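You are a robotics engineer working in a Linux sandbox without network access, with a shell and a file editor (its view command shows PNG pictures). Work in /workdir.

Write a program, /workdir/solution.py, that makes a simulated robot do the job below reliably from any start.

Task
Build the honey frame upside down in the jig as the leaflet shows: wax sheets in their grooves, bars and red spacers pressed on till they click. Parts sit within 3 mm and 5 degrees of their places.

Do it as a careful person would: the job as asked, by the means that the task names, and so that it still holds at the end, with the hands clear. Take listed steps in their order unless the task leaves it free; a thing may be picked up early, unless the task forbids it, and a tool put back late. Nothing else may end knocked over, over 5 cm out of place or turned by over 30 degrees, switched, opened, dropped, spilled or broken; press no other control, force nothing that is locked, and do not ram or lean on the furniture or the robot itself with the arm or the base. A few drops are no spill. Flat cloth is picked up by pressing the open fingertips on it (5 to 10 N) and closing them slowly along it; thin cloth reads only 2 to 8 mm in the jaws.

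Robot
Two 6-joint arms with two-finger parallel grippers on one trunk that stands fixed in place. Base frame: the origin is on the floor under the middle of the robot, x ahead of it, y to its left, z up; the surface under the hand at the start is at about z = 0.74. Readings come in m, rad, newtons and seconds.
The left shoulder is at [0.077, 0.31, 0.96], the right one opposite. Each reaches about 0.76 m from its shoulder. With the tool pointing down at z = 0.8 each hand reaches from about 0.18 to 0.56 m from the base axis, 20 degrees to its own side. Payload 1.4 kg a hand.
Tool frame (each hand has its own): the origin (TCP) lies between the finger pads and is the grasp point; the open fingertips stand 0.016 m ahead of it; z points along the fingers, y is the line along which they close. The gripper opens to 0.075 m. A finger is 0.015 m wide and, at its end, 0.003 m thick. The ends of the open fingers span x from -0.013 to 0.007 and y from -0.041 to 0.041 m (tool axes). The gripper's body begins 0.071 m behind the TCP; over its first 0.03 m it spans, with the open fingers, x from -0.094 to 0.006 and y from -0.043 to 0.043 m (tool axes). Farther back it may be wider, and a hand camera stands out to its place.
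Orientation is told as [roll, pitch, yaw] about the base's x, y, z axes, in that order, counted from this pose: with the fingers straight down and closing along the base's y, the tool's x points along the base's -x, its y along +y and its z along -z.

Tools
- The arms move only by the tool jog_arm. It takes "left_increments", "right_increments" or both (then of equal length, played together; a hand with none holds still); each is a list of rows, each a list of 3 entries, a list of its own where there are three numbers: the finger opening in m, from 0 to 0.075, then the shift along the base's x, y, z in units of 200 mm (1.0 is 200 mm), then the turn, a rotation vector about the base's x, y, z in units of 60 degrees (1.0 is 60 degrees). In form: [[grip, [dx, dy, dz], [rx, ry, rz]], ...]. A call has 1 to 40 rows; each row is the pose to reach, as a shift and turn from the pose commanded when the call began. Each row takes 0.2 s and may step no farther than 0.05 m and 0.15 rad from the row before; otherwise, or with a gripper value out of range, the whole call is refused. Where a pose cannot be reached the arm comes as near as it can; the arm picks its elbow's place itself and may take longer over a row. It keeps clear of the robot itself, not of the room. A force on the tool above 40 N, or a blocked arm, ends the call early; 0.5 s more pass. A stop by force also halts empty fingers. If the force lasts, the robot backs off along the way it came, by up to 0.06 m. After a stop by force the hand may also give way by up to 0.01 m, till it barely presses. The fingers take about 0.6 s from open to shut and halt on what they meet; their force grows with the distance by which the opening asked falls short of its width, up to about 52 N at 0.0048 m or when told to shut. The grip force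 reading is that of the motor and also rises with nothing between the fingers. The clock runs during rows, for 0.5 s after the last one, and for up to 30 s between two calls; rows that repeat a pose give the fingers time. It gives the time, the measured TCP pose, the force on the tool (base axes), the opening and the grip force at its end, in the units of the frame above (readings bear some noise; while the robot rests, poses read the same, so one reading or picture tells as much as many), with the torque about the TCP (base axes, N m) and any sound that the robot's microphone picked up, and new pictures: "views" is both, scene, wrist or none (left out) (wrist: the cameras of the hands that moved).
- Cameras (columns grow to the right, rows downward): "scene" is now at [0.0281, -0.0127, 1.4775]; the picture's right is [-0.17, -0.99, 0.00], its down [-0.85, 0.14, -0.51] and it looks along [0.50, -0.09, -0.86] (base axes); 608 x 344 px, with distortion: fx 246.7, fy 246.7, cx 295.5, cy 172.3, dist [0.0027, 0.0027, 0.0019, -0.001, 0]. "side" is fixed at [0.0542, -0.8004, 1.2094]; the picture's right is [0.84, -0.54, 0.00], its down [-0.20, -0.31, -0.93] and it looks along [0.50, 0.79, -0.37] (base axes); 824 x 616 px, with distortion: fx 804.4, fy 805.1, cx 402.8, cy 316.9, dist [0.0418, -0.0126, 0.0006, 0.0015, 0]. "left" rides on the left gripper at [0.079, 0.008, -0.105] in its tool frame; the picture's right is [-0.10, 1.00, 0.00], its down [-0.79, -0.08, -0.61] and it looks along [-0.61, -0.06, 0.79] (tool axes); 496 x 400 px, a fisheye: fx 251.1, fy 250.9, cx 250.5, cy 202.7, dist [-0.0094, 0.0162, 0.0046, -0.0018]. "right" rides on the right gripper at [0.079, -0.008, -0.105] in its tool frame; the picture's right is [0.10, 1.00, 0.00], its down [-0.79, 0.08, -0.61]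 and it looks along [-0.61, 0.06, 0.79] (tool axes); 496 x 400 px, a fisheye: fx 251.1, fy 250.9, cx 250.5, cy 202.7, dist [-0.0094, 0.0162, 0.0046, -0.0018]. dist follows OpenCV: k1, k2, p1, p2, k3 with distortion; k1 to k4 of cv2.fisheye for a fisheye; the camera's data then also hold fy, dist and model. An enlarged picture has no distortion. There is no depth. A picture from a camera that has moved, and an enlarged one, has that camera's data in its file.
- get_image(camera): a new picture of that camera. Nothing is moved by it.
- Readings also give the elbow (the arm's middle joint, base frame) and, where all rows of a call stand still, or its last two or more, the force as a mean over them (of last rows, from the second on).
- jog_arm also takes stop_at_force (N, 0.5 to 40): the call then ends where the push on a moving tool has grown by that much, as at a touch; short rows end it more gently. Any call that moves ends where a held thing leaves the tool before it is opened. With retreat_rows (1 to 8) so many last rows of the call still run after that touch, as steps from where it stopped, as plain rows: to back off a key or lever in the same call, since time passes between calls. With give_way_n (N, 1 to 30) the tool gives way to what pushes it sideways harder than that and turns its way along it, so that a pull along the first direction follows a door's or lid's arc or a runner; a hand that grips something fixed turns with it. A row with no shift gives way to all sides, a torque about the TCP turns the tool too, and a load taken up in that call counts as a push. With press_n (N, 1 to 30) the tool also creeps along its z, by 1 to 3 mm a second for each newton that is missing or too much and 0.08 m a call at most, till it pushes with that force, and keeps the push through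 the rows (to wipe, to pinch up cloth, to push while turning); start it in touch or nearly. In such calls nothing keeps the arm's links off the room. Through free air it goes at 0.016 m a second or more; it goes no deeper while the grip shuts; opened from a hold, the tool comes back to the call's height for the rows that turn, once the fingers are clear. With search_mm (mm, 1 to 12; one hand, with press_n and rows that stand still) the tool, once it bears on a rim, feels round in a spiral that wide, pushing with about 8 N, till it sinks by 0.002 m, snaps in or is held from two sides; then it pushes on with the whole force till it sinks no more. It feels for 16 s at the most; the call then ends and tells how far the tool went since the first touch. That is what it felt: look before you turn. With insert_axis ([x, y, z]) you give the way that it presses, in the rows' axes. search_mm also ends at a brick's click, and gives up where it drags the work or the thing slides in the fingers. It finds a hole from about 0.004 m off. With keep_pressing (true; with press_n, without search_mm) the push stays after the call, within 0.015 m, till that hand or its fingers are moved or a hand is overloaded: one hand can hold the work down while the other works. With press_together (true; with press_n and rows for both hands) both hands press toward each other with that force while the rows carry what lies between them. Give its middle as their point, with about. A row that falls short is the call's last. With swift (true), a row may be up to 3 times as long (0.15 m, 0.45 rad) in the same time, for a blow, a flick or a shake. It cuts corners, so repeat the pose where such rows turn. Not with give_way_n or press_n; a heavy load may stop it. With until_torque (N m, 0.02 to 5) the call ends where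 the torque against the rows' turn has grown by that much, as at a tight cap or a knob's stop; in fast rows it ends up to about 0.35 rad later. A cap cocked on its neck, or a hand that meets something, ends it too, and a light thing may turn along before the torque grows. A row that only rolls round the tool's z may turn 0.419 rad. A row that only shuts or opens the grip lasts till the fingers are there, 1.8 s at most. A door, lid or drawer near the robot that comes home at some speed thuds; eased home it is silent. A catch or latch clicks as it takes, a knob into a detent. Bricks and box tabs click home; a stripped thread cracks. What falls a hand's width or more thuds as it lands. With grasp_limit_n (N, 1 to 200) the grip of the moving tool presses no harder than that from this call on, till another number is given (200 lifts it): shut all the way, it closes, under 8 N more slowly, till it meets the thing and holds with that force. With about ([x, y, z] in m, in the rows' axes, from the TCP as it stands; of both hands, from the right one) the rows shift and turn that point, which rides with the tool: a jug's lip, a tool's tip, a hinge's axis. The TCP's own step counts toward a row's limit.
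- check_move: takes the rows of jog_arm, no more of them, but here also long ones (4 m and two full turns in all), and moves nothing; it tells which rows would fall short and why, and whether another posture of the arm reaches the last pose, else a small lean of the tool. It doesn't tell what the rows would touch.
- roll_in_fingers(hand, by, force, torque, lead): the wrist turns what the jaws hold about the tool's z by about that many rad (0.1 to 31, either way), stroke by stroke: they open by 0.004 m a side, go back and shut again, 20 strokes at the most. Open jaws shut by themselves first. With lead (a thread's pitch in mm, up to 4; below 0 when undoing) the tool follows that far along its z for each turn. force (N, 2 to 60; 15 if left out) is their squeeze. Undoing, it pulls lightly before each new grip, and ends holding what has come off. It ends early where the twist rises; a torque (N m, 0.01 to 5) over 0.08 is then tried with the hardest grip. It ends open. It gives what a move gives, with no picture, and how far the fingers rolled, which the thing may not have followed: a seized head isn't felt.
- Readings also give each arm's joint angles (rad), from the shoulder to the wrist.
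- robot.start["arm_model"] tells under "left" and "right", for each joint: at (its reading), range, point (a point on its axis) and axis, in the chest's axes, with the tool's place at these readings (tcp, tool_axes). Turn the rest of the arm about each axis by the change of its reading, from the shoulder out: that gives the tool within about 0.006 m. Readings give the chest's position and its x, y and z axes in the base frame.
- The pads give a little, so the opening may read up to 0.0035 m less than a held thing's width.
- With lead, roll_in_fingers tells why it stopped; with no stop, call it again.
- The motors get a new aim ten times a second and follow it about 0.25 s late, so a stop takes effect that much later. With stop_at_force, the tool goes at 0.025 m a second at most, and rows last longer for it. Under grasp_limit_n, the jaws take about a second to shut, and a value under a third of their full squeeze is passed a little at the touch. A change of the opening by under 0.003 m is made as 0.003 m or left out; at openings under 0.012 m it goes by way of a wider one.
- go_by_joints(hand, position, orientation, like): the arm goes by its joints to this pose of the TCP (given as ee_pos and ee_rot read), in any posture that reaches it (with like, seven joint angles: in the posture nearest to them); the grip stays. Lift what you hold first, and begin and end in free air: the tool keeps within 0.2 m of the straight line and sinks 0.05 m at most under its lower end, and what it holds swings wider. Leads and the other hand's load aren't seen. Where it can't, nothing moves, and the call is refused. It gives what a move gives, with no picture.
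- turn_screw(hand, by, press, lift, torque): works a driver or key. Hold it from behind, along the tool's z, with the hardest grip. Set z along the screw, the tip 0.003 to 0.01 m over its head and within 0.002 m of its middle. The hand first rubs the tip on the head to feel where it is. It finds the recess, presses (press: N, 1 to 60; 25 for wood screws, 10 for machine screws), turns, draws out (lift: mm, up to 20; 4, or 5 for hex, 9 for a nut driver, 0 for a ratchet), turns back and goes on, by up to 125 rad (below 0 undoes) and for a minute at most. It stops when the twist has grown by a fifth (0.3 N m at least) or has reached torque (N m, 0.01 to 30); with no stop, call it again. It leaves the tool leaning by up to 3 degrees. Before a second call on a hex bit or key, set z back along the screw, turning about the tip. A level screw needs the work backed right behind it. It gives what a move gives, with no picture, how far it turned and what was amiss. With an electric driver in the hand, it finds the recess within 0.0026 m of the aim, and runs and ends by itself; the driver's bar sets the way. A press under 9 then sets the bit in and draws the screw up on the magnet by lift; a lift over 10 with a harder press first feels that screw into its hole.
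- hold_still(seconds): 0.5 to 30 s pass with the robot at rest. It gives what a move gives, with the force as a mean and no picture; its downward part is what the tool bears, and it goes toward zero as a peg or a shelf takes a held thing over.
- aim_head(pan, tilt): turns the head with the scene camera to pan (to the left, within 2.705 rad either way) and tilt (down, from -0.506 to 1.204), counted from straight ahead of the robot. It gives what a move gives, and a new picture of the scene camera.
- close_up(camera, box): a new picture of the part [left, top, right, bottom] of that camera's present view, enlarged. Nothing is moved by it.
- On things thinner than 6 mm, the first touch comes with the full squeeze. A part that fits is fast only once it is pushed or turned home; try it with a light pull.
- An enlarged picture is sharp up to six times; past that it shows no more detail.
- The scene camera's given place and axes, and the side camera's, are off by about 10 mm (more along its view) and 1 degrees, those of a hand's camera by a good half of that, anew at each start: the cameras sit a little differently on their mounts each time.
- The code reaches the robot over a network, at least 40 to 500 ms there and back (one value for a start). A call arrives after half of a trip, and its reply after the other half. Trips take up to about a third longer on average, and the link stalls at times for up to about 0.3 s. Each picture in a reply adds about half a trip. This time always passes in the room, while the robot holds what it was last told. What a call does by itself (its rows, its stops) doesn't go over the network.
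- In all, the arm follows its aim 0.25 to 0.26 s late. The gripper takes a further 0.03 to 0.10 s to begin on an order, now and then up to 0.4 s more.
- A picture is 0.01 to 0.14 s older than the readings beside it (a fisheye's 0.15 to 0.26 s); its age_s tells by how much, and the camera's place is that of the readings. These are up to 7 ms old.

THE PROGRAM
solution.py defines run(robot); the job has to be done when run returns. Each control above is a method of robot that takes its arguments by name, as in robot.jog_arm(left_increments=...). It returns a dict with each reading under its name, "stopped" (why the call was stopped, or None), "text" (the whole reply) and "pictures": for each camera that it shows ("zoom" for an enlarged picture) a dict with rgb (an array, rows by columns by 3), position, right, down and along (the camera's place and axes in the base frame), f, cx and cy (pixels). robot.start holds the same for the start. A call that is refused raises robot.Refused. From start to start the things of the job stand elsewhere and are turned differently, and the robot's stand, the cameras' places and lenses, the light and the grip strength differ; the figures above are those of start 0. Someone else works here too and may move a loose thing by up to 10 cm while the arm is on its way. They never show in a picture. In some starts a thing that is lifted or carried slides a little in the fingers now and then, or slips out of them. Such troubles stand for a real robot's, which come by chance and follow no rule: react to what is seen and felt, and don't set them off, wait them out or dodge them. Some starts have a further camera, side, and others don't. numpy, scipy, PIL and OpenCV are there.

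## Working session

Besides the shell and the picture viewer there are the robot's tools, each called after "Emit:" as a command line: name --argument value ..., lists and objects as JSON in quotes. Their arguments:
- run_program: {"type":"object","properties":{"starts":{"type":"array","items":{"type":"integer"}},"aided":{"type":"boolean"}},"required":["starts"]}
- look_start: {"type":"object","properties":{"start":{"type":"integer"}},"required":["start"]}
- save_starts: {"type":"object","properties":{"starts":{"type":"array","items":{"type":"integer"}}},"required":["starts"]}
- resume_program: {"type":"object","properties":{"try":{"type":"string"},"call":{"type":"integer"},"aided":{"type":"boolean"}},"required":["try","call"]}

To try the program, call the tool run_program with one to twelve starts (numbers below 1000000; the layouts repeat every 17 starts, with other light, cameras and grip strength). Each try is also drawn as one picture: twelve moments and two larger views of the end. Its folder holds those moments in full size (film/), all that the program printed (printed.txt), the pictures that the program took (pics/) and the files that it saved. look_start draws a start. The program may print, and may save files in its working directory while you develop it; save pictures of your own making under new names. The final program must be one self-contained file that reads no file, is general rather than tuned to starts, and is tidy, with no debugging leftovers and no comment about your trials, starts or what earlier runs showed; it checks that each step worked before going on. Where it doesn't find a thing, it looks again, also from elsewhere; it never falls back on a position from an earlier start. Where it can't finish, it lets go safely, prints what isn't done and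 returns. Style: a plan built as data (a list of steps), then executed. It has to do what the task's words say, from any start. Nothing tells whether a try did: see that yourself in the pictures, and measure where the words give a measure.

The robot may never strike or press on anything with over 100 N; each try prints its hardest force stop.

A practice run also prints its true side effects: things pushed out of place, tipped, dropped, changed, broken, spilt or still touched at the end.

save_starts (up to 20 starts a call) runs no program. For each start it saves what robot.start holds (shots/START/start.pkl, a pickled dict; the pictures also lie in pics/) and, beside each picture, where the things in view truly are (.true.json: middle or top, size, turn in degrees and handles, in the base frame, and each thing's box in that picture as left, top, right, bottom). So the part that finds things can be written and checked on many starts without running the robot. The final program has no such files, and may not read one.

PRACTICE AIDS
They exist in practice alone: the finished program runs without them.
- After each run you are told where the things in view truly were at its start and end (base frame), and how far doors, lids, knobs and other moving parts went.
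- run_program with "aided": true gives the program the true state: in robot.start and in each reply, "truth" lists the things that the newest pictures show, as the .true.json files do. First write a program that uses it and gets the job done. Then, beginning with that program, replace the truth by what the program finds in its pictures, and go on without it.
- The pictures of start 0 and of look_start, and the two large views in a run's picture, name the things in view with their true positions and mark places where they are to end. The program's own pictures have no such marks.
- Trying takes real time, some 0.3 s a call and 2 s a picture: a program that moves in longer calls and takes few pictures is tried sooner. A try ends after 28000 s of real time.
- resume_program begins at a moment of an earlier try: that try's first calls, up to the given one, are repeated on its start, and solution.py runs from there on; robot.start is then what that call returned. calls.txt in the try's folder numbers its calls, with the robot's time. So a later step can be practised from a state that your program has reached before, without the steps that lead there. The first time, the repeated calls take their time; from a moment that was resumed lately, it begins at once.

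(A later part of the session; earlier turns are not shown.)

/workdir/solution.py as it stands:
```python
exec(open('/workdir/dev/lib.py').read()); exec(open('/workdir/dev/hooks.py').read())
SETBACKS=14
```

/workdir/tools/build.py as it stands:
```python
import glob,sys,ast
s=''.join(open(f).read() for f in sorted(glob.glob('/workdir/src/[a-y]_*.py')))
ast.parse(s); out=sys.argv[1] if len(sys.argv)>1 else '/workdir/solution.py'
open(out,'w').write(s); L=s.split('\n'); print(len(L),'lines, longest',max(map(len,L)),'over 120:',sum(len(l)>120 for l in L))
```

```bash
cd /workdir; cat src/b_shapes.py src/d_kin.py src/e_room.py src/g_find.py
```

```text
# ---------------------------------------------------------------- shapes (mm)

# How a level face of each material looks beside the table: brightness, red over green, green over blue (see tint).
LOOKS = {"table": (0, 0, 0), "jig": (0.19, 0.82, 0.09), "wood": (0.66, 0.37, -0.15), "rack": (0.2, 0.55, -0.03),
         "wax": (0.6, 0.59, 0.39), "red": (0.1, 1.5, -0.15), "finger": (-0.25, 0.33, -0.2),
         "unknown": (np.nan,) * 3, "mask": (np.nan,) * 3}
BOTH = (-1, 1)


class Piece:
    """A convex solid."""

    def __init__(self, points, material, edges=None):
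        self.points, self.material = np.array(points, float) * MM, material
        self.middle = self.points.mean(0)
        self.radius = np.linalg.norm(self.points - self.middle, axis=1).max()
        hull = ConvexHull(self.points)
        self.planes = hull.equations[np.unique(hull.equations.round(6) + 0.0, axis=0, return_index=True)[1]]
        self.edges = edges or sorted({tuple(sorted(np.delete(hull.simplices[i], k)))
                                      for (i, k), j in np.ndenumerate(hull.neighbors)
                                      if hull.equations[i, :3] @ hull.equations[j, :3] < 0.98})


class Body:
    """Pieces that move as one."""

    def __init__(self, name, pieces, T=None, compact=True):
        self.name, self.pieces = name, pieces
        self.T = np.eye(4) if T is None else T
        self.ends = np.array([p.points[list(e)] for p in pieces for e in p.edges])
        corners = np.vstack([p.points for p in pieces])
        self.bounds = corners.min(0), corners.max(0)
        self.boxes = [self.bounds] if compact else [(p.points.min(0), p.points.max(0)) for p in pieces]


def box(xs, ys, zs, material):
    return Piece(list(itertools.product(xs, ys, zs)), material)


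def along_y(profile, ys, material):
    return Piece([(x, y, z) for x, z in profile for y in ys], material)


def along_x(profile, xs, material):
    return Piece([(x, y, z) for y, z in profile for x in xs], material)


def drum(axis, radius, *ends):
    """The solid about discs that stand square to an axis (0 to 2), which hides what is behind it."""
    angles = (np.arange(8) + 0.5) * np.pi / 4
    ring = np.insert(np.c_[np.cos(angles), np.sin(angles)], axis, 0, axis=1) * radius * 1.05
    return Piece(np.vstack([ring + end for end in ends]), "mask")


def finger(side):
    """One finger in the tool's frame with the jaws shut."""
    sections = [[(front, side * inner, z), (back, side * inner, z), (front, side * outer, z), (back, side * outer, z)]
                for z, back, front, inner, outer in FINGER_SECTIONS]
    lengthwise, tip = [(0, 4), (1, 5), (2, 6), (3, 7)], [(0, 1), (0, 2), (1, 3), (2, 3)]
    return [Piece(a + b, "finger", lengthwise + tip * (a is sections[0])) for a, b in zip(sections, sections[1:])]


FINGER_SECTIONS = np.array([(16, -4.1, 7, 0, 2.8), (0, -18.5, 7, 0.1, 5.6), (-11, -28.9, 7, 0.9, 7.6),
                            (-47, -62, 7, 3.2, 22.9), (-62, -80, 7, 4, 25)])
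FINGERS = {side: finger(side) for side in BOTH}
PALM = [box((-91, 0), (-52, 52), (-91, -60), "mask"), drum(2, 32, (-44, 0, -88), (-44, 0, -198)),
        box((-92, -70), (-17, 17), (-116, -88), "mask"), drum(0, 9, (-14, 0, -127), (80, 0, -124)),
        drum(1, 19, (86, -20, -123), (86, 20, -123))]
SHADE = np.array([(-95, -45, -100), (15, 45, -20)]) * MM    # colours cannot be foreseen so deep in the hand
LINKS = [[drum(2, 40, (0, 0, -40), (0, 0, 250))],
         [drum(1, 36, *[(x, y, z) for x, z in ((0, 0), (35, 62)) for y in (-47, 47)]),
          drum(0, 33, (60, 0, 60), (240, 0, 60)), drum(1, 33, (245, -36, 60), (245, 36, 60))],
         [drum(0, 31, (42, 0, 0), (102, 0, 0), (42, 0, 18), (102, 0, 18)), box((-25, 45), (-33, 33), (30, 60), "mask")]]

BENCH = ([box((-32, 32), (-232, 232), (0, 20), "jig")]
         + [along_y([(s * 11.4, 20), (s * 26.1, 20), (s * 26.1, 29.4), (s * 14.5, 29.4), (s * 11.4, 25)],
                    (t * 70, t * 120), "jig") for s in BOTH for t in BOTH]
         + [along_x([(t * 216.5, 20), (t * 232, 20), (t * 232, 29.4), (t * 219.6, 29.4), (t * 216.5, 25)],
                    (-22, 22), "jig") for t in BOTH]
         + [box((50, 100), (265, 405), (0, 29.8), "rack"), box((-30, 60), (-445, -265), (0, 28), "rack")]
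         + [box((124, 156), (t * 90.5, t * 110), (0, 10), "rack") for t in BOTH]
         + [box((148, 156), (-90.5, 90.5), (0, 4), "rack")])
TOP_BAR = ([box((-6.2, 6.2), (-178.6, 178.6), (0, 12), "wood")]
           + [box((-11, 11), (t * 178.6, t * 216), (0, 9.9), "wood") for t in BOTH]
           + [along_y([(s * 1.7, 0), (s * 11, 0), (s * 11, 16), (s * 3.3, 16), (s * 1.7, 13.8)],
                      (t * 4.8, t * 168.9), "wood") for s in BOTH for t in BOTH])
SIDE_BAR = ([box((-1.7, 1.7), (-1.5, 1.5), (12, 130), "wood")]
            + [along_y([(s * 8, 0), (s * 11, 0), (s * 11, 140), (s * 7, 140), (s * 5.1, 137.3), (s * 6.4, 3)],
                       (-4.5, 4.5), "wood") for s in BOTH]
            + [along_y([(s * 1.7, 12), (s * 8, 12), (s * 8, 130), (s * 5.1, 130), (s * 1.7, 122)],
                       (-4.5, 4.5), "wood") for s in BOTH])
SHEET = [along_x([(s * y, z) for s in BOTH for y, z in ((82.5, 0), (84.5, 2), (84.5, 114), (82.5, 116))],
                 (-1.1, 1.1), "wax")]
BOTTOM_BAR = [box((-4.85, 4.85), (-178, 178), (0, 9.8), "wood")]
SPACER = ([box((-18.5, 18.5), (-10, 10), (10, 14.8), "red")]
          + [along_y([(s * 13, 0), (s * 18.5, 0), (s * 18.5, 10), (s * 11.3, 10), (s * 11.3, 2.7)], (-10, 10), "red")
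             for s in BOTH])


def place(x, y, z):
    return pose(vec(x, y, z) * MM)


@dataclass(eq=False)
class Kind:
    """What parts of one kind have in common. Lengths are in mm, in the part's own frame."""
    name: str
    pieces: list
    holds: list                    # where the pads may lie, the axis along which they close, and the width there
    entry: float                   # how far above its seat it begins to go in
    play: float                    # how well it has to be lined up for that
    newtons: float = 0             # the push that it takes to click home
    presses: tuple = ()            # where it is held to push it home
    pokes: tuple = ()              # where the shut fingertips may push it home
    lying: tuple = ((0, 0, 0),)    # the turns about x, y and z (degrees) in which it may lie, the usual one first

    def attitudes(self):
        return Rotation.from_euler("xyz", self.lying, degrees=True).as_matrix()


def both_ways(*values):
    return [sign * value for value in values for sign in BOTH]


TOP = Kind(
    "top bar", TOP_BAR, entry=10, play=1.8,
    holds=[((0, y, 8), axis, width) for y in both_ways(25, 40, 50, 140, 150) for axis, width in ((X, 22), (Z, 16))],
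    lying=[(0, roll, 0) for roll in (0, 90, 180, 270)])
SIDE = Kind(
    "side bar", SIDE_BAR, entry=16, play=1.2, newtons=18, presses=[(0, 0, 0)],
    holds=[((0, 0, z), axis, width) for z in (60, 80, 100, 115, 126) for axis, width in ((X, 22), (Y, 9))],
    lying=[(90, roll, yaw) for roll in (0, 90) for yaw in (0, 180)])
WAX = Kind(
    "wax sheet", SHEET, entry=128, play=1.8,
    holds=[((0, y, z), X, 2.2) for y in range(-60, 61, 15) for z in (88, 100)],
    lying=[(0, 90, 0), (0, 270, 0)])
BOTTOM = Kind(
    "bottom bar", BOTTOM_BAR, entry=10, play=1.3, newtons=23, presses=[(0, y, 0) for y in (0, -173, 173)],
    holds=[((0, y, z), X, 9.7) for y in both_ways(20, 40, 60, 85, 110, 135, 154) for z in (4, 7.5)])
RED = Kind(
    "spacer", SPACER, entry=10, play=1.2, newtons=22, presses=[(0, 0, 10)], pokes=[(0, 0, 14.8)],
    holds=[((0, 0, 9), X, 37), ((0, 0, 12.5), X, 37), ((0, 0, 9), Y, 20), ((0, 0, 12.4), Z, 4.8)],
    lying=[(tip, 0, yaw) for tip in (0, 90, 180, 270) for yaw in (0, 60, 120)]
    + [(0, 90, yaw) for yaw in range(0, 360, 60)])
TWINS = [np.eye(4), pose(R=turn(Z * np.pi))]    # every part looks the same after half a turn


class Part(Body):
    def __init__(self, kind, T):
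        super().__init__(kind.name, kind.pieces, T)
        self.kind = kind
        self.centre, self.size = sum(self.bounds) / 2, self.bounds[1] - self.bounds[0]
        self.radius = np.linalg.norm(self.size) / 2
        self.lost = self.seated = False
        self.snapped = self.fast = False    # whether it has clicked, and whether it stayed home when the push was over
        self.source = None    # where it was last taken up
        self.tried = []       # each arm that has gone for it, with the tool's pose
        self.mirages = []     # poses in which it seemed to lie but was not found from near by
        low, high = self.bounds
        self.long = high[1] > 0.15
        self.spots = self.centre + np.outer((-1, 1, 0) if self.long else (0,), Y) * (high[1] - 0.03)
        steps = [np.linspace(a, b, int((b - a) / 0.012) + 2) for a, b in zip(low, high)]
        self.rim = np.array([p for k in range(3) for p in itertools.product(
            *[steps[i] if i == k else (low[i], high[i]) for i in range(3)])])
        self.feet = np.array(list(itertools.product((low[0], high[0]), (low[1], high[1]), (low[2],))))

    def loose(self, mm):
        """The doubt about its pose where it lies flat or stands in its rack, give or take some mm."""
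        if self.kind is RED:
            return doubt((mm, mm, 0), (0, 0, min(3 * mm, 20)))
        along = self.T[:2, np.argmax(self.size * (np.abs(self.T[2, :3]) < 0.7))]
        heading = pose(R=turn(Z * np.arctan2(-along[0], along[1])))
        if self.kind is BOTTOM:
            return turned(heading, doubt((mm, 2 * mm, 3), (1, 0.5, 0.3 * mm)))
        return turned(heading, doubt((mm, 2 * mm, 0.3), (0.1, 0.3, min(0.06 * mm / self.radius, mm))))

    def balls(self, T):
        return np.c_[apply(T, self.rim), np.zeros(len(self.rim))]

    def middle(self):
        return apply(self.T, self.centre)

    def height(self):
        """How far its lowest point is above the table."""
        return apply(self.T, self.rim)[:, 2].min() - TABLE_Z

    def level(self):
        return np.abs(self.T[2, :3]).max() > np.cos(3 * DEG)

    def lies_loose(self):
        """Whether it lies about, so that a touch may flick it away."""
        return not self.seated and self.middle()[2] < TABLE_Z + 0.03

    def tumbled(self):
        return self.T[2, 2] < 0.7

    def nearest_twin(self, T):
        """Of the poses that look like T, the one turned most like the part is now."""
        return max((T @ twin for twin in TWINS), key=lambda U: np.trace(U[:3, :3].T @ self.T[:3, :3]))

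    def off(self, T):
        """How far its middle is from where it would be at pose T, and by what angle it is turned from there."""
        T = self.nearest_twin(T)
        return np.linalg.norm(self.middle() - apply(T, self.centre)), np.linalg.norm(gap(self.T, T)[3:])

    def near(self, T, mm):
        distance, angle = self.off(T)
        return distance < mm * MM and angle < (2 + 0.7 * mm) * DEG


RACKED = ([(SIDE, place(75, y, 6)) for y in (285, 335, 385)] + [(WAX, place(x, -355, 6)) for x in (-15, 45)])


# ---------------------------------------------------------------- the arms' geometry

DOWN = np.diag([-1.0, 1.0, -1.0])
UPPER_ARM, FOREARM, WRIST_LINK, WRIST_TO_TCP = 0.264, vec(0.245, 0, 0.06), 0.074, vec(0.044, 0, 0.166)
LIMITS = np.array([(-2.5, 2.5), (-1.53, 2.05), (-1.53, 1.48), (-3.1, -0.04), (-1.53, 1.53), (-2.05, 2.05)])
STIFFNESS = vec(80, 80, 80, 11, 11, 11)    # N m / rad
LEAD = 0.115                               # the farthest that the tool may aim ahead of where it is
STRAIGHT = -np.arctan2(FOREARM[0], FOREARM[2])


def chain(side, q):
    """The tool's pose at joint angles q, with a point on each joint's axis and that axis."""
    hub = vec(0.06, 0.3 * side, 0.96)
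    R1 = turn(Z * q[0])
    R2, R3, R4 = (R1 @ turn(Y * angle) for angle in np.cumsum(q[1:4]))
    R5 = R4 @ turn(X * q[4])
    R = R5 @ turn(Z * q[5]) @ DOWN
    shoulder = hub + R1[:, 0] * 0.02
    elbow = shoulder + R2[:, 2] * UPPER_ARM
    knuckle = elbow + R3 @ FOREARM
    wrist = knuckle - R4[:, 2] * WRIST_LINK
    return (pose(wrist + R @ WRIST_TO_TCP, R), np.array([hub, shoulder, elbow, knuckle, wrist, wrist]),
            np.array([Z, R1[:, 1], R1[:, 1], R1[:, 1], R4[:, 0], R5[:, 2]]))


def link_poses(side, q):
    """The poses of the upper arm, the forearm and the wrist."""
    _, shoulder, elbow, _, wrist, _ = chain(side, q)[1]
    return [pose(p, turn(Z * q[0]) @ turn(Y * angle)) for p, angle in zip((shoulder, elbow, wrist), np.cumsum(q[1:4]))]


def jacobian(side, q, point=None):
    T, points, axes = chain(side, q)
    return np.c_[np.cross(axes, (T[:3, 3] if point is None else point) - points), axes].T


def softness(side, q, point):
    """How far (m) the tool has to aim beyond a point for each newton with which it is to push down there."""
    J = jacobian(side, q, point)[:3]
    return np.linalg.norm(jacobian(side, q)[:3] @ (J[2] / STIFFNESS))


def joints_for(side, T):
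    """Joint angles for tool poses; out of reach the arm is straight."""
    R = T[..., :3, :3]
    x, y, z = np.moveaxis(T[..., :3, 3] - R @ WRIST_TO_TCP - vec(0.06, 0.3 * side, 0.96), -1, 0)
    swing = np.arctan2(y, x)
    R, c, s = R @ DOWN, np.cos(swing)[..., None], np.sin(swing)[..., None]
    radial, lateral = c * R[..., 0, :] + s * R[..., 1, :], c * R[..., 1, :] - s * R[..., 0, :]
    pitch = np.arctan2(radial[..., 2], R[..., 2, 2])
    out = np.hypot(x, y) - 0.02 + WRIST_LINK * np.sin(pitch)
    up = z + WRIST_LINK * np.cos(pitch)
    fore = np.linalg.norm(FOREARM)
    cosine = (out ** 2 + up ** 2 - UPPER_ARM ** 2 - fore ** 2) / (2 * UPPER_ARM * fore)
    bend = np.arccos(np.clip(cosine, -1, 1))
    lift = np.arctan2(out, up) - np.arctan2(fore * np.sin(bend), UPPER_ARM + fore * np.cos(bend))
    elbow = STRAIGHT + bend
    return np.stack([swing, lift, elbow, pitch - lift - elbow, np.arcsin(np.clip(-lateral[..., 2], -1, 1)),
                     np.arctan2(lateral[..., 0], lateral[..., 1])], -1)


def slack(q):
    """How far (rad) the tightest joint stays from its end; 0.05 m of reach to spare counts like 0.2 rad."""
    bend = q[..., 2] - STRAIGHT
    return np.min([np.minimum(q - LIMITS[:, 0], LIMITS[:, 1] - q).min(-1), 2.012 - 2 * np.cos(bend / 2), bend - 0.1], 0)


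# ---------------------------------------------------------------- keeping clear

def finger_points():
    """Points on the faces of the finger on the tool's +y side."""
    points = []
    for z in (16, 11, 5, -2, -11, -20, -29, -38, -47, -55, -62):
        back, front, inner, outer = (np.interp(-z, -FINGER_SECTIONS[:, 0], column) for column in FINGER_SECTIONS.T[1:])
        points += [(x, y, z) for x in np.linspace(back, front, int((front - back) / 10) + 2) for y in (inner, outer)]
    return np.array(points) * MM


FINGER_POINTS = finger_points()
CAMERA_BALLS = np.array([(x, y, z, 11) for x, z in ((89.4, -107.2), (97.8, -118.4), (86.6, -126.8), (78.2, -115.6))
                         for y in (-16, 0, 16)]) * MM
HAND_BALLS = np.vstack([CAMERA_BALLS, MM * np.array(
    [(x, y, -80, 17) for x in (-80, -62, -44, -26, -8) for y in (-32, -11, 11, 32)]
    + [(-44, 0, z, 39) for z in (-115, -140, -165)] + [(x, 0, -120, 10) for x in (0, 12, 24, 36, 48, 60)])])


def placed(T, balls):
    """Balls are rows of x, y, z and radius."""
    return np.c_[apply(T, balls[:, :3]), balls[:, 3]]


def camera_height(T):
    """How high the housing of the hand's camera is above the table."""
    balls = placed(T, CAMERA_BALLS)
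    return (balls[:, 2] - balls[:, 3]).min() - TABLE_Z


def hand_balls(T, opening, grace=0.0):
    """The hand as balls; grace lifts the fingers, which may be close to what is under them."""
    finger = FINGER_POINTS + Y * opening / 2
    fingers = apply(T, np.vstack([finger, finger * (1, -1, 1)])) + Z * grace
    return np.vstack([np.c_[fingers, np.zeros(len(fingers))], placed(T, HAND_BALLS)])


LINK_BALLS = [np.array(balls) * MM for balls in (
    [(0, 0, z, r) for z, r in ((0, 60), (66, 55), (132, 55), (198, 55), (264, 65))],
    [(25, 0, 50, 60), (70, 0, 60, 50), (115, 0, 60, 46), (160, 0, 60, 45), (205, 0, 60, 44), (245, 0, 60, 42)],
    [(0, 0, 0, 42), (0, 0, 37, 40), (60, 0, 0, 38), (79, 0, 0, 38), (55, 0, 22, 36), (79, 0, 20, 36)])]


def link_balls(poses):
    """The links as balls; the first five are the upper arm."""
    return np.vstack([placed(T, balls) for T, balls in zip(poses, LINK_BALLS)])


def apart(a, b):
    return (cdist(a[:, :3], b[:, :3]) - a[:, 3:] - b[:, 3]).min()


class Room:
    """Boxes and balls to keep clear of, above the table."""

    def __init__(self, bodies, balls=None):
        boxes = [(body.T, low, high) for body in bodies for low, high in body.boxes]
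        self.axes = np.array([T[:3, :3] for T, _, _ in boxes])
        self.middles = np.array([apply(T, (low + high) / 2) for T, low, high in boxes])
        self.halves = np.array([(high - low) / 2 for _, low, high in boxes])
        self.balls = balls

    def distances(self, points, which=slice(None)):
        out = np.abs((points[None] - self.middles[which, None]) @ self.axes[which]) - self.halves[which, None]
        return np.sqrt((np.maximum(out, 0) ** 2).sum(2)) + np.minimum(out.max(2), 0)

    def clearance(self, balls, enough=0.04, floor=TABLE_Z):
        """The least distance of the balls from anything, up to enough."""
        points, radii = balls[:, :3], balls[:, 3]
        least = min(enough, (points[:, 2] - radii).min() - floor)
        middle = (points.min(0) + points.max(0)) / 2
        reach = (np.linalg.norm(points - middle, axis=1) + radii).max() + enough
        near = np.flatnonzero(self.distances(middle[None])[:, 0] < reach)
        if len(near):
            least = min(least, (self.distances(points, near) - radii).min())
        if self.balls is not None:
            near = self.balls[np.linalg.norm(self.balls[:, :3] - middle, axis=1) - self.balls[:, 3] < reach]
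            if len(near):
                least = min(least, apart(balls, near))
        return least


# ---------------------------------------------------------------- finding things on the table

CELL = 3 * MM
GRID = np.stack(np.meshgrid(np.arange(0.2, 0.9, CELL), np.arange(-0.66, 0.66, CELL), indexing="ij"), -1)


class Overhead:
    """What a view shows of the level plane at height z, leaving out what known bodies hide."""

    def __init__(self, view, z, bodies):
        points = np.dstack([GRID, np.full(GRID.shape[:2], z)]).reshape(-1, 3)
        uv, inside = view.project(points)
        rays = unit(points - view.T[:3, 3])
        bare = np.isin(cast(view.T[:3, 3], rays, bodies)[1], (MATERIALS.index("table"), UNKNOWN))
        self.seen = (inside & bare).reshape(GRID.shape[:2])
        self.tints = tint(view.colours(uv.reshape(GRID.shape)))
        usual = self.seen & (GRID[..., 0] < 0.7) & (np.abs(GRID[..., 1]) < 0.5)
        if usual.any():
            self.tints -= np.median(self.tints[usual], axis=0)

    def likeness(self, material):
        off = (self.tints - LOOKS[material]) / (0.35, 0.12 + 0.2 * LOOKS[material][1], 0.13)
        return (np.exp(-0.5 * (off ** 2).sum(2)) * self.seen).astype(np.float32)

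    def bare(self, points):
        """Whether nothing but table is seen under the points."""
        cells = np.rint((points[:, :2] - GRID[0, 0]) / CELL).astype(int)
        cells = tuple(np.clip(cells, 0, np.array(GRID.shape[:2]) - 1).T)
        return np.mean(self.seen[cells] & (self.likeness("table")[cells] < 0.1)) < 0.2

    def patches(self, material, width, length, yaws, count):
        """The likeliest places (x, y, yaw) of an oblong of that material, its length along y at yaw 0."""
        likeness = self.likeness(material)
        half = int((np.hypot(width, length) / 2 + 0.02) / CELL)
        a, b = np.mgrid[-half:half + 1, -half:half + 1] * CELL
        scores = []
        for yaw in yaws:
            out = np.maximum(np.abs(a * np.cos(yaw) + b * np.sin(yaw)) - width / 2,
                             np.abs(b * np.cos(yaw) - a * np.sin(yaw)) - length / 2)
            inner, rim = out < 0, (out > CELL) & (out < 4 * CELL)
            scores.append(cv2.filter2D(likeness, -1, (inner / inner.sum() - rim / rim.sum()).astype(np.float32),
                                       borderType=cv2.BORDER_CONSTANT))
        best, yaw_at = np.max(scores, 0), np.asarray(yaws)[np.argmax(scores, 0)]
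        found = []
        while len(found) < count and best.max() > 0.08:
            k = np.unravel_index(best.argmax(), best.shape)
            found.append((*GRID[k], yaw_at[k]))
            a, b = np.moveaxis(GRID - GRID[k], -1, 0)
            c, s = np.cos(yaw_at[k]), np.sin(yaw_at[k])
            best[(np.abs(a * c + b * s) < width) & (np.abs(b * c - a * s) < 0.6 * length + 0.01)] = 0
        return found

    def backdrop(self):
        """Slabs that lean back from the feet of whatever stands at the far side, such as the leaflet."""
        other = (self.seen & (self.likeness("table") < 0.25) & (GRID[..., 0] > 0.62)).astype(np.uint8)
        solid = cv2.morphologyEx(other, cv2.MORPH_OPEN, np.ones((17, 17), np.uint8))
        slabs = []
        for k in range(0, solid.shape[1] - 10, 10):
            rows = np.flatnonzero(solid[:, k:k + 10].any(1))
            if len(rows):
                slabs.append(Body("backdrop", [box((0, 100), (0, 30), (-50, 290), "unknown")],
                                  pose((*GRID[rows[0], k], TABLE_Z), turn(Y * 15 * DEG))))
        return slabs
```

```bash
cd /workdir; python3 tools/build.py; head -5 solution.py; grep -n "open(\|pickle\|exec(" solution.py
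```

```text
2252 lines, longest 120 over 120: 0
"""Builds a divided honey frame upside down in its jig."""
import contextlib
import itertools
from dataclasses import dataclass
```

Emit:
run_program --starts '[170,171,172,173,174,175,176,177,178,179,180,181]'

```text
start 170: the program ran to its end; ended at 1153 s after 513 calls; force stops 0; side effects: none; picture: runs/041_start170/film.png
truly, at the start (base frame, m): grooved top bar middle [0.647, -0.208, 0.748], turned 87.0 degrees; wax foundation sheet middle [0.451, -0.385, 0.804], turned -90.0 degrees; wax foundation sheet middle [0.509, -0.385, 0.804], turned -90.0 degrees; side bar middle [0.54, 0.355, 0.816], turned -90.0 degrees; side bar middle [0.54, 0.305, 0.816], turned -90.0 degrees; side bar middle [0.54, 0.255, 0.816], turned -90.0 degrees; thin bottom bar middle [0.605, -0.03, 0.755], turned -90.0 degrees; frame spacer middle [0.467, 0.312, 0.747], turned -122.0 degrees; frame spacer middle [0.537, 0.109, 0.747], turned -24.0 degrees
truly, at the end (base frame, m): grooved top bar middle [0.465, -0.03, 0.768], turned 90.0 degrees; wax foundation sheet middle [0.465, 0.056, 0.83], turned 90.0 degrees; wax foundation sheet middle [0.466, -0.117, 0.83], turned 90.0 degrees; side bar middle [0.464, 0.144, 0.83], turned -90.0 degrees; side bar middle [0.465, -0.03, 0.83], turned -90.0 degrees; side bar middle [0.466, -0.203, 0.83], turned -89.0 degrees; thin bottom bar middle [0.465, -0.03, 0.895], turned -90.0 degrees; frame spacer middle [0.464, 0.161, 0.768], turned 90.0 degrees; frame spacer middle [0.466, -0.22, 0.768], turned -90.0 degrees
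done: lay the top bar in the jig, groove up
done: press on the right side bar
done: press on the middle side bar
done: press on the left side bar
done: slide the left wax sheet into its grooves
done: slide the right wax sheet into its grooves
done: press on the bottom bar
done: press on the left spacer
done: press on the right spacer

start 171: the program ran to its end; ended at 1471 s after 673 calls; force stops 0; side effects: none; picture: runs/041_start171/film.png
truly, at the start (base frame, m): grooved top bar middle [0.556, -0.136, 0.748], turned -86.0 degrees; wax foundation sheet middle [0.451, -0.435, 0.804], turned -90.0 degrees; wax foundation sheet middle [0.509, -0.435, 0.804], turned -90.0 degrees; side bar middle [0.54, 0.305, 0.816], turned -90.0 degrees; side bar middle [0.54, 0.255, 0.816], turned -90.0 degrees; side bar middle [0.54, 0.205, 0.816], turned -90.0 degrees; thin bottom bar middle [0.653, -0.107, 0.745], turned -103.0 degrees; frame spacer middle [0.62, 0.275, 0.747], turned 95.0 degrees; frame spacer middle [0.296, 0.083, 0.747], turned -70.0 degrees
truly, at the end (base frame, m): grooved top bar middle [0.465, -0.08, 0.768], turned -90.0 degrees; wax foundation sheet middle [0.464, 0.007, 0.83], turned 90.0 degrees; wax foundation sheet middle [0.465, -0.168, 0.83], turned 90.0 degrees; side bar middle [0.465, 0.093, 0.83], turned -90.0 degrees; side bar middle [0.465, -0.08, 0.83], turned -90.0 degrees; side bar middle [0.466, -0.254, 0.83], turned -90.0 degrees; thin bottom bar middle [0.465, -0.08, 0.895], turned -90.0 degrees; frame spacer middle [0.466, -0.271, 0.768], turned -90.0 degrees; frame spacer middle [0.465, 0.11, 0.768], turned 92.0 degrees
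done: lay the top bar in the jig, groove up
done: press on the right side bar
done: press on the middle side bar
done: press on the left side bar
done: slide the left wax sheet into its grooves
done: slide the right wax sheet into its grooves
done: press on the bottom bar
setback: the hand does not get to the spacer
done: press on the left spacer
done: press on the right spacer

start 172: the program ran to its end; ended at 1019 s after 475 calls; force stops 0; side effects: none; picture: runs/041_start172/film.png
truly, at the start (base frame, m): grooved top bar middle [0.555, 0.039, 0.748], turned -85.0 degrees; wax foundation sheet middle [0.451, -0.335, 0.804], turned -90.0 degrees; wax foundation sheet middle [0.509, -0.335, 0.804], turned -90.0 degrees; side bar middle [0.54, 0.405, 0.816], turned -90.0 degrees; side bar middle [0.54, 0.355, 0.816], turned -90.0 degrees; side bar middle [0.54, 0.305, 0.816], turned -90.0 degrees; thin bottom bar middle [0.605, 0.02, 0.755], turned -90.0 degrees; frame spacer middle [0.388, 0.475, 0.747], turned 145.0 degrees; frame spacer middle [0.301, 0.297, 0.747], turned -119.0 degrees
truly, at the end (base frame, m): grooved top bar middle [0.465, 0.02, 0.768], turned -90.0 degrees; wax foundation sheet middle [0.465, 0.108, 0.83], turned 90.0 degrees; wax foundation sheet middle [0.466, -0.066, 0.83], turned 90.0 degrees; side bar middle [0.465, 0.194, 0.83], turned -90.0 degrees; side bar middle [0.465, 0.02, 0.83], turned -90.0 degrees; side bar middle [0.466, -0.153, 0.83], turned -90.0 degrees; thin bottom bar middle [0.465, 0.02, 0.895], turned -90.0 degrees; frame spacer middle [0.466, -0.17, 0.768], turned -90.0 degrees; frame spacer middle [0.465, 0.211, 0.768], turned 90.0 degrees
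done: lay the top bar in the jig, groove up
done: press on the right side bar
done: press on the middle side bar
done: press on the left side bar
done: slide the left wax sheet into its grooves
done: slide the right wax sheet into its grooves
done: press on the bottom bar
done: press on the left spacer
done: press on the right spacer

start 173: the program ran to its end; ended at 1487 s after 626 calls; force stops 0; side effects: none; picture: runs/041_start173/film.png
truly, at the start (base frame, m): grooved top bar middle [0.557, -0.016, 0.748], turned -89.0 degrees; wax foundation sheet middle [0.451, -0.385, 0.804], turned -90.0 degrees; wax foundation sheet middle [0.509, -0.385, 0.804], turned -90.0 degrees; side bar middle [0.54, 0.355, 0.816], turned -90.0 degrees; side bar middle [0.54, 0.305, 0.816], turned -90.0 degrees; side bar middle [0.54, 0.255, 0.816], turned -90.0 degrees; thin bottom bar middle [0.606, -0.028, 0.755], turned -90.0 degrees; frame spacer middle [0.708, 0.239, 0.747], turned 55.0 degrees; frame spacer middle [0.524, 0.411, 0.747], turned -75.0 degrees
truly, at the end (base frame, m): grooved top bar middle [0.465, -0.03, 0.768], turned -90.0 degrees; wax foundation sheet middle [0.466, 0.057, 0.83], turned 90.0 degrees; wax foundation sheet middle [0.465, -0.117, 0.83], turned 90.0 degrees; side bar middle [0.466, 0.143, 0.83], turned -90.0 degrees; side bar middle [0.465, -0.03, 0.83], turned 90.0 degrees; side bar middle [0.465, -0.204, 0.83], turned -90.0 degrees; thin bottom bar middle [0.465, -0.03, 0.895], turned -90.0 degrees; frame spacer middle [0.465, -0.221, 0.768], turned 90.0 degrees; frame spacer middle [0.466, 0.16, 0.768], turned -91.0 degrees
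done: lay the top bar in the jig, groove up
done: press on the right side bar
done: press on the middle side bar
done: press on the left side bar
done: slide the left wax sheet into its grooves
done: slide the right wax sheet into its grooves
done: press on the bottom bar
done: press on the left spacer
done: press on the right spacer

start 174: the program ran to its end; ended at 1099 s after 492 calls; force stops 0; side effects: none; picture: runs/041_start174/film.png
truly, at the start (base frame, m): grooved top bar middle [0.528, -0.006, 0.748], turned -90.0 degrees; wax foundation sheet middle [0.451, -0.385, 0.804], turned -90.0 degrees; wax foundation sheet middle [0.509, -0.385, 0.804], turned -90.0 degrees; side bar middle [0.54, 0.355, 0.816], turned -90.0 degrees; side bar middle [0.54, 0.305, 0.816], turned -90.0 degrees; side bar middle [0.54, 0.255, 0.816], turned -90.0 degrees; thin bottom bar middle [0.607, -0.049, 0.755], turned -92.0 degrees; frame spacer middle [0.262, 0.22, 0.747], turned -15.0 degrees; frame spacer middle [0.333, 0.132, 0.747], turned -41.0 degrees
truly, at the end (base frame, m): grooved top bar middle [0.465, -0.03, 0.768], turned -90.0 degrees; wax foundation sheet middle [0.465, 0.058, 0.83], turned 90.0 degrees; wax foundation sheet middle [0.466, -0.116, 0.83], turned 90.0 degrees; side bar middle [0.464, 0.144, 0.83], turned -91.0 degrees; side bar middle [0.465, -0.03, 0.83], turned -90.0 degrees; side bar middle [0.466, -0.203, 0.83], turned -89.0 degrees; thin bottom bar middle [0.465, -0.03, 0.895], turned -90.0 degrees; frame spacer middle [0.464, 0.161, 0.768], turned 91.0 degrees; frame spacer middle [0.466, -0.22, 0.768], turned 89.0 degrees
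done: lay the top bar in the jig, groove up
done: press on the right side bar
done: press on the middle side bar
done: press on the left side bar
done: slide the left wax sheet into its grooves
done: slide the right wax sheet into its grooves
done: press on the bottom bar
done: press on the left spacer
done: press on the right spacer

start 175: the program ran to its end; ended at 1237 s after 559 calls; force stops 1, the hardest at 40 N; side effects: none; picture: runs/041_start175/film.png
truly, at the start (base frame, m): grooved top bar middle [0.548, 0.095, 0.748], turned -88.0 degrees; wax foundation sheet middle [0.451, -0.285, 0.804], turned -90.0 degrees; wax foundation sheet middle [0.509, -0.285, 0.804], turned -90.0 degrees; side bar middle [0.54, 0.455, 0.816], turned -90.0 degrees; side bar middle [0.54, 0.405, 0.816], turned -90.0 degrees; side bar middle [0.54, 0.355, 0.816], turned -90.0 degrees; thin bottom bar middle [0.609, 0.057, 0.755], turned -91.0 degrees; frame spacer middle [0.449, 0.403, 0.747], turned -82.0 degrees; frame spacer middle [0.398, 0.252, 0.747], turned -130.0 degrees
truly, at the end (base frame, m): grooved top bar middle [0.465, 0.07, 0.768], turned -90.0 degrees; wax foundation sheet middle [0.465, 0.158, 0.83], turned -90.0 degrees; wax foundation sheet middle [0.466, -0.016, 0.83], turned -90.0 degrees; side bar middle [0.464, 0.244, 0.83], turned -90.0 degrees; side bar middle [0.465, 0.07, 0.83], turned -90.0 degrees; side bar middle [0.465, -0.103, 0.83], turned -90.0 degrees; thin bottom bar middle [0.465, 0.07, 0.895], turned -90.0 degrees; frame spacer middle [0.465, -0.12, 0.768], turned -91.0 degrees; frame spacer middle [0.464, 0.261, 0.768], turned 91.0 degrees
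done: lay the top bar in the jig, groove up
done: press on the right side bar
done: press on the middle side bar
done: press on the left side bar
done: slide the left wax sheet into its grooves
done: slide the right wax sheet into its grooves
done: press on the bottom bar
done: press on the left spacer
done: press on the right spacer

start 176: the program ran to its end; ended at 1164 s after 539 calls; force stops 0; side effects: none; picture: runs/041_start176/film.png
truly, at the start (base frame, m): grooved top bar middle [0.682, 0.026, 0.748], turned 91.0 degrees; wax foundation sheet middle [0.451, -0.385, 0.804], turned -90.0 degrees; wax foundation sheet middle [0.509, -0.385, 0.804], turned -90.0 degrees; side bar middle [0.54, 0.355, 0.816], turned -90.0 degrees; side bar middle [0.54, 0.305, 0.816], turned -90.0 degrees; side bar middle [0.54, 0.255, 0.816], turned -90.0 degrees; thin bottom bar middle [0.632, -0.049, 0.745], turned -89.0 degrees; frame spacer middle [0.577, 0.169, 0.747], turned 157.0 degrees; frame spacer middle [0.395, 0.005, 0.747], turned -5.0 degrees
truly, at the end (base frame, m): grooved top bar middle [0.465, -0.03, 0.768], turned 90.0 degrees; wax foundation sheet middle [0.465, 0.056, 0.83], turned 90.0 degrees; wax foundation sheet middle [0.465, -0.118, 0.83], turned 90.0 degrees; side bar middle [0.464, 0.143, 0.83], turned -89.0 degrees; side bar middle [0.465, -0.03, 0.83], turned -90.0 degrees; side bar middle [0.465, -0.204, 0.83], turned -90.0 degrees; thin bottom bar middle [0.465, -0.03, 0.895], turned -90.0 degrees; frame spacer middle [0.465, -0.221, 0.768], turned -90.0 degrees; frame spacer middle [0.464, 0.16, 0.768], turned -90.0 degrees
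done: lay the top bar in the jig, groove up
done: press on the right side bar
done: press on the middle side bar
done: press on the left side bar
done: slide the left wax sheet into its grooves
done: slide the right wax sheet into its grooves
done: press on the bottom bar
done: press on the left spacer
done: press on the right spacer

start 177: the program ran to its end; ended at 1276 s after 542 calls; force stops 0; side effects: none; picture: runs/041_start177/film.png
truly, at the start (base frame, m): grooved top bar middle [0.672, 0.002, 0.748], turned 92.0 degrees; wax foundation sheet middle [0.451, -0.335, 0.804], turned -90.0 degrees; wax foundation sheet middle [0.509, -0.335, 0.804], turned -90.0 degrees; side bar middle [0.54, 0.405, 0.816], turned -90.0 degrees; side bar middle [0.54, 0.355, 0.816], turned -90.0 degrees; side bar middle [0.54, 0.305, 0.816], turned -90.0 degrees; thin bottom bar middle [0.551, -0.081, 0.745], turned -88.0 degrees; frame spacer middle [0.471, 0.344, 0.747], turned -128.0 degrees; frame spacer middle [0.503, 0.484, 0.747], turned -76.0 degrees
truly, at the end (base frame, m): grooved top bar middle [0.465, 0.02, 0.768], turned 90.0 degrees; wax foundation sheet middle [0.464, 0.106, 0.83], turned 90.0 degrees; wax foundation sheet middle [0.466, -0.067, 0.83], turned 90.0 degrees; side bar middle [0.464, 0.194, 0.83], turned -89.0 degrees; side bar middle [0.465, 0.02, 0.83], turned -90.0 degrees; side bar middle [0.466, -0.153, 0.83], turned -90.0 degrees; thin bottom bar middle [0.465, 0.02, 0.895], turned -90.0 degrees; frame spacer middle [0.464, 0.211, 0.768], turned 92.0 degrees; frame spacer middle [0.466, -0.17, 0.768], turned -91.0 degrees
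done: lay the top bar in the jig, groove up
done: press on the right side bar
done: press on the middle side bar
done: press on the left side bar
done: slide the left wax sheet into its grooves
done: slide the right wax sheet into its grooves
done: press on the bottom bar
done: press on the left spacer
done: press on the right spacer

start 178: the program ran to its end; ended at 1075 s after 514 calls; force stops 0; side effects: none; picture: runs/041_start178/film.png
truly, at the start (base frame, m): grooved top bar middle [0.376, -0.073, 0.748], turned -92.0 degrees; wax foundation sheet middle [0.451, -0.335, 0.804], turned -90.0 degrees; wax foundation sheet middle [0.509, -0.335, 0.804], turned -90.0 degrees; side bar middle [0.54, 0.405, 0.816], turned -90.0 degrees; side bar middle [0.54, 0.355, 0.816], turned -90.0 degrees; side bar middle [0.54, 0.305, 0.816], turned -90.0 degrees; thin bottom bar middle [0.566, 0.007, 0.745], turned -97.0 degrees; frame spacer middle [0.693, 0.333, 0.747], turned -156.0 degrees; frame spacer middle [0.405, 0.312, 0.747], turned 56.0 degrees
truly, at the end (base frame, m): grooved top bar middle [0.465, 0.02, 0.768], turned -90.0 degrees; wax foundation sheet middle [0.465, 0.107, 0.83], turned 90.0 degrees; wax foundation sheet middle [0.466, -0.067, 0.83], turned 90.0 degrees; side bar middle [0.464, 0.194, 0.83], turned -90.0 degrees; side bar middle [0.465, 0.02, 0.83], turned -89.0 degrees; side bar middle [0.465, -0.153, 0.83], turned -89.0 degrees; thin bottom bar middle [0.465, 0.02, 0.895], turned -90.0 degrees; frame spacer middle [0.466, -0.17, 0.768], turned 89.0 degrees; frame spacer middle [0.464, 0.211, 0.768], turned -90.0 degrees
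done: lay the top bar in the jig, groove up
done: press on the right side bar
done: press on the middle side bar
done: press on the left side bar
done: slide the left wax sheet into its grooves
done: slide the right wax sheet into its grooves
done: press on the bottom bar
done: press on the left spacer
done: press on the right spacer

start 179: the program ran to its end; ended at 1093 s after 503 calls; force stops 0; side effects: none; picture: runs/041_start179/film.png
truly, at the start (base frame, m): grooved top bar middle [0.325, 0.024, 0.748], turned 97.0 degrees; wax foundation sheet middle [0.451, -0.385, 0.804], turned -90.0 degrees; wax foundation sheet middle [0.509, -0.385, 0.804], turned -90.0 degrees; side bar middle [0.54, 0.355, 0.816], turned -90.0 degrees; side bar middle [0.54, 0.305, 0.816], turned -90.0 degrees; side bar middle [0.54, 0.255, 0.816], turned -90.0 degrees; thin bottom bar middle [0.585, -0.047, 0.752], turned -72.0 degrees; frame spacer middle [0.709, 0.253, 0.747], turned -9.0 degrees; frame spacer middle [0.59, 0.174, 0.747], turned -118.0 degrees
truly, at the end (base frame, m): grooved top bar middle [0.465, -0.03, 0.768], turned 90.0 degrees; wax foundation sheet middle [0.465, 0.056, 0.83], turned 90.0 degrees; wax foundation sheet middle [0.465, -0.117, 0.83], turned 90.0 degrees; side bar middle [0.465, 0.144, 0.83], turned -90.0 degrees; side bar middle [0.465, -0.03, 0.83], turned -90.0 degrees; side bar middle [0.465, -0.203, 0.83], turned -90.0 degrees; thin bottom bar middle [0.465, -0.03, 0.895], turned -90.0 degrees; frame spacer middle [0.465, -0.22, 0.768], turned -91.0 degrees; frame spacer middle [0.465, 0.161, 0.768], turned 89.0 degrees
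done: lay the top bar in the jig, groove up
done: press on the right side bar
done: press on the middle side bar
done: press on the left side bar
done: slide the left wax sheet into its grooves
done: slide the right wax sheet into its grooves
done: press on the bottom bar
done: press on the left spacer
done: press on the right spacer

start 180: the program ran to its end; ended at 1282 s after 537 calls; force stops 0; side effects: none; picture: runs/041_start180/film.png
truly, at the start (base frame, m): grooved top bar middle [0.343, -0.098, 0.748], turned 94.0 degrees; wax foundation sheet middle [0.451, -0.435, 0.804], turned -90.0 degrees; wax foundation sheet middle [0.509, -0.435, 0.804], turned -90.0 degrees; side bar middle [0.54, 0.305, 0.816], turned -90.0 degrees; side bar middle [0.54, 0.255, 0.816], turned -90.0 degrees; side bar middle [0.54, 0.205, 0.816], turned -90.0 degrees; thin bottom bar middle [0.555, -0.092, 0.745], turned -86.0 degrees; frame spacer middle [0.581, 0.114, 0.747], turned 82.0 degrees; frame spacer middle [0.637, 0.159, 0.747], turned -156.0 degrees
truly, at the end (base frame, m): grooved top bar middle [0.465, -0.08, 0.768], turned 90.0 degrees; wax foundation sheet middle [0.465, 0.006, 0.83], turned 90.0 degrees; wax foundation sheet middle [0.466, -0.166, 0.83], turned 90.0 degrees; side bar middle [0.464, 0.093, 0.83], turned -90.0 degrees; side bar middle [0.465, -0.08, 0.83], turned -90.0 degrees; side bar middle [0.465, -0.254, 0.83], turned -90.0 degrees; thin bottom bar middle [0.465, -0.08, 0.895], turned -90.0 degrees; frame spacer middle [0.464, 0.11, 0.768], turned 91.0 degrees; frame spacer middle [0.465, -0.271, 0.768], turned 89.0 degrees
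done: lay the top bar in the jig, groove up
done: press on the right side bar
done: press on the middle side bar
done: press on the left side bar
done: slide the left wax sheet into its grooves
done: slide the right wax sheet into its grooves
done: press on the bottom bar
done: press on the left spacer
done: press on the right spacer

start 181: the program ran to its end; ended at 1166 s after 553 calls; force stops 0; side effects: none; picture: runs/041_start181/film.png
truly, at the start (base frame, m): grooved top bar middle [0.564, -0.143, 0.748], turned -91.0 degrees; wax foundation sheet middle [0.451, -0.485, 0.804], turned -90.0 degrees; wax foundation sheet middle [0.509, -0.485, 0.804], turned -90.0 degrees; side bar middle [0.54, 0.255, 0.816], turned -90.0 degrees; side bar middle [0.54, 0.205, 0.816], turned -90.0 degrees; side bar middle [0.54, 0.155, 0.816], turned -90.0 degrees; thin bottom bar middle [0.605, -0.13, 0.755], turned -90.0 degrees; frame spacer middle [0.372, 0.227, 0.747], turned -88.0 degrees; frame spacer middle [0.619, 0.088, 0.747], turned -113.0 degrees
truly, at the end (base frame, m): grooved top bar middle [0.465, -0.13, 0.768], turned -90.0 degrees; wax foundation sheet middle [0.465, -0.044, 0.83], turned 90.0 degrees; wax foundation sheet middle [0.466, -0.217, 0.83], turned 90.0 degrees; side bar middle [0.465, 0.043, 0.83], turned -90.0 degrees; side bar middle [0.465, -0.13, 0.83], turned -91.0 degrees; side bar middle [0.465, -0.304, 0.83], turned -89.0 degrees; thin bottom bar middle [0.465, -0.13, 0.895], turned -90.0 degrees; frame spacer middle [0.465, 0.06, 0.768], turned -89.0 degrees; frame spacer middle [0.465, -0.321, 0.768], turned 89.0 degrees
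done: lay the top bar in the jig, groove up
done: press on the right side bar
done: press on the middle side bar
done: press on the left side bar
done: slide the left wax sheet into its grooves
done: slide the right wax sheet into its grooves
done: press on the bottom bar
done: press on the left spacer
done: press on the right spacer
```

```bash
cd /workdir; ls runs/041_start175; head -c 1500 runs/041_start175/calls.txt; echo; for s in $(seq 170 181); do f=runs/041_start$s/calls.txt; echo $s snap $(grep -o "snap" $f | wc -l) pop $(grep -o "pop" $f | wc -l) thud $(grep -o "thud" $f | wc -l) stop $(grep -ci "stop" $f); done; grep -n -i "stop" runs/041_start175/calls.txt | cut -c1-300
```

```text
calls.txt
film
film.png
pics
printed.txt
solution.py
1 0.8 s go_by_joints
2 1.6 s go_by_joints
3 7.1 s jog_arm
4 7.9 s go_by_joints
5 11.0 s jog_arm
6 12.2 s jog_arm
7 12.3 s close_up
8 14.1 s jog_arm
9 14.2 s close_up
10 17.3 s jog_arm
11 18.1 s go_by_joints
12 21.0 s jog_arm
13 22.2 s jog_arm
14 22.3 s close_up
15 23.9 s jog_arm
16 24.0 s close_up
17 27.0 s jog_arm
18 27.8 s go_by_joints
19 29.0 s aim_head
20 29.1 s close_up
21 29.8 s close_up
22 30.4 s close_up
23 30.8 s close_up
24 31.2 s close_up
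25 35.9 s jog_arm
26 36.0 s close_up
27 40.2 s jog_arm
28 40.3 s close_up
29 46.8 s jog_arm
30 47.6 s go_by_joints
31 52.9 s jog_arm
32 53.0 s close_up
33 58.9 s jog_arm
34 60.5 s jog_arm
35 60.6 s close_up
36 67.2 s jog_arm
37 68.0 s go_by_joints
38 69.2 s jog_arm
39 70.4 s jog_arm
40 77.3 s jog_arm
41 77.4 s close_up
42 77.5 s close_up
43 77.6 s close_up
44 77.8 s close_up
45 81.8 s jog_arm
46 83.8 s jog_arm
47 87.4 s jog_arm
48 89.8 s jog_arm
49 92.2 s jog_arm
50 93.8 s jog_arm
51 96.2 s jog_arm
52 96.3 s close_up
53 96.5 s close_up
54 96.6 s close_up
55 99.5 s jog_arm
56 104.5 s jog_arm
57 111.8 s jog_arm
58 111.9 s close_up
59 112.1 s close_up
60 112.2 s close_up
61 112.3 s close_up
62 112.5 s close_up
63 112.6 s close_up
64 112.8 s close_up
65 117.1 s jog_arm
66 120.7 s jog_arm
67 120.8 s close_up
68 120.9 s close_up
69 121.0 s close_up
70 121.2 s close_up
71 121.3 s close_up
72 121.5 s close_up
73 121.6 s close_up
74 124.6 s jog_arm
75 126.8 s jog_arm
76 128.8 s jog_arm
77 130.2 s jog_arm
78 133.0 s jog_arm
79 133.1 s close
170 snap 0 pop 0 thud 0 stop 0
171 snap 0 pop 0 thud 0 stop 0
172 snap 0 pop 0 thud 0 stop 0
173 snap 0 pop 0 thud 0 stop 0
174 snap 0 pop 0 thud 0 stop 0
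175 snap 0 pop 0 thud 0 stop 0
176 snap 0 pop 0 thud 0 stop 0
177 snap 0 pop 0 thud 0 stop 0
178 snap 0 pop 0 thud 0 stop 0
179 snap 0 pop 0 thud 0 stop 0
180 snap 0 pop 0 thud 0 stop 0
181 snap 0 pop 0 thud 0 stop 0
```

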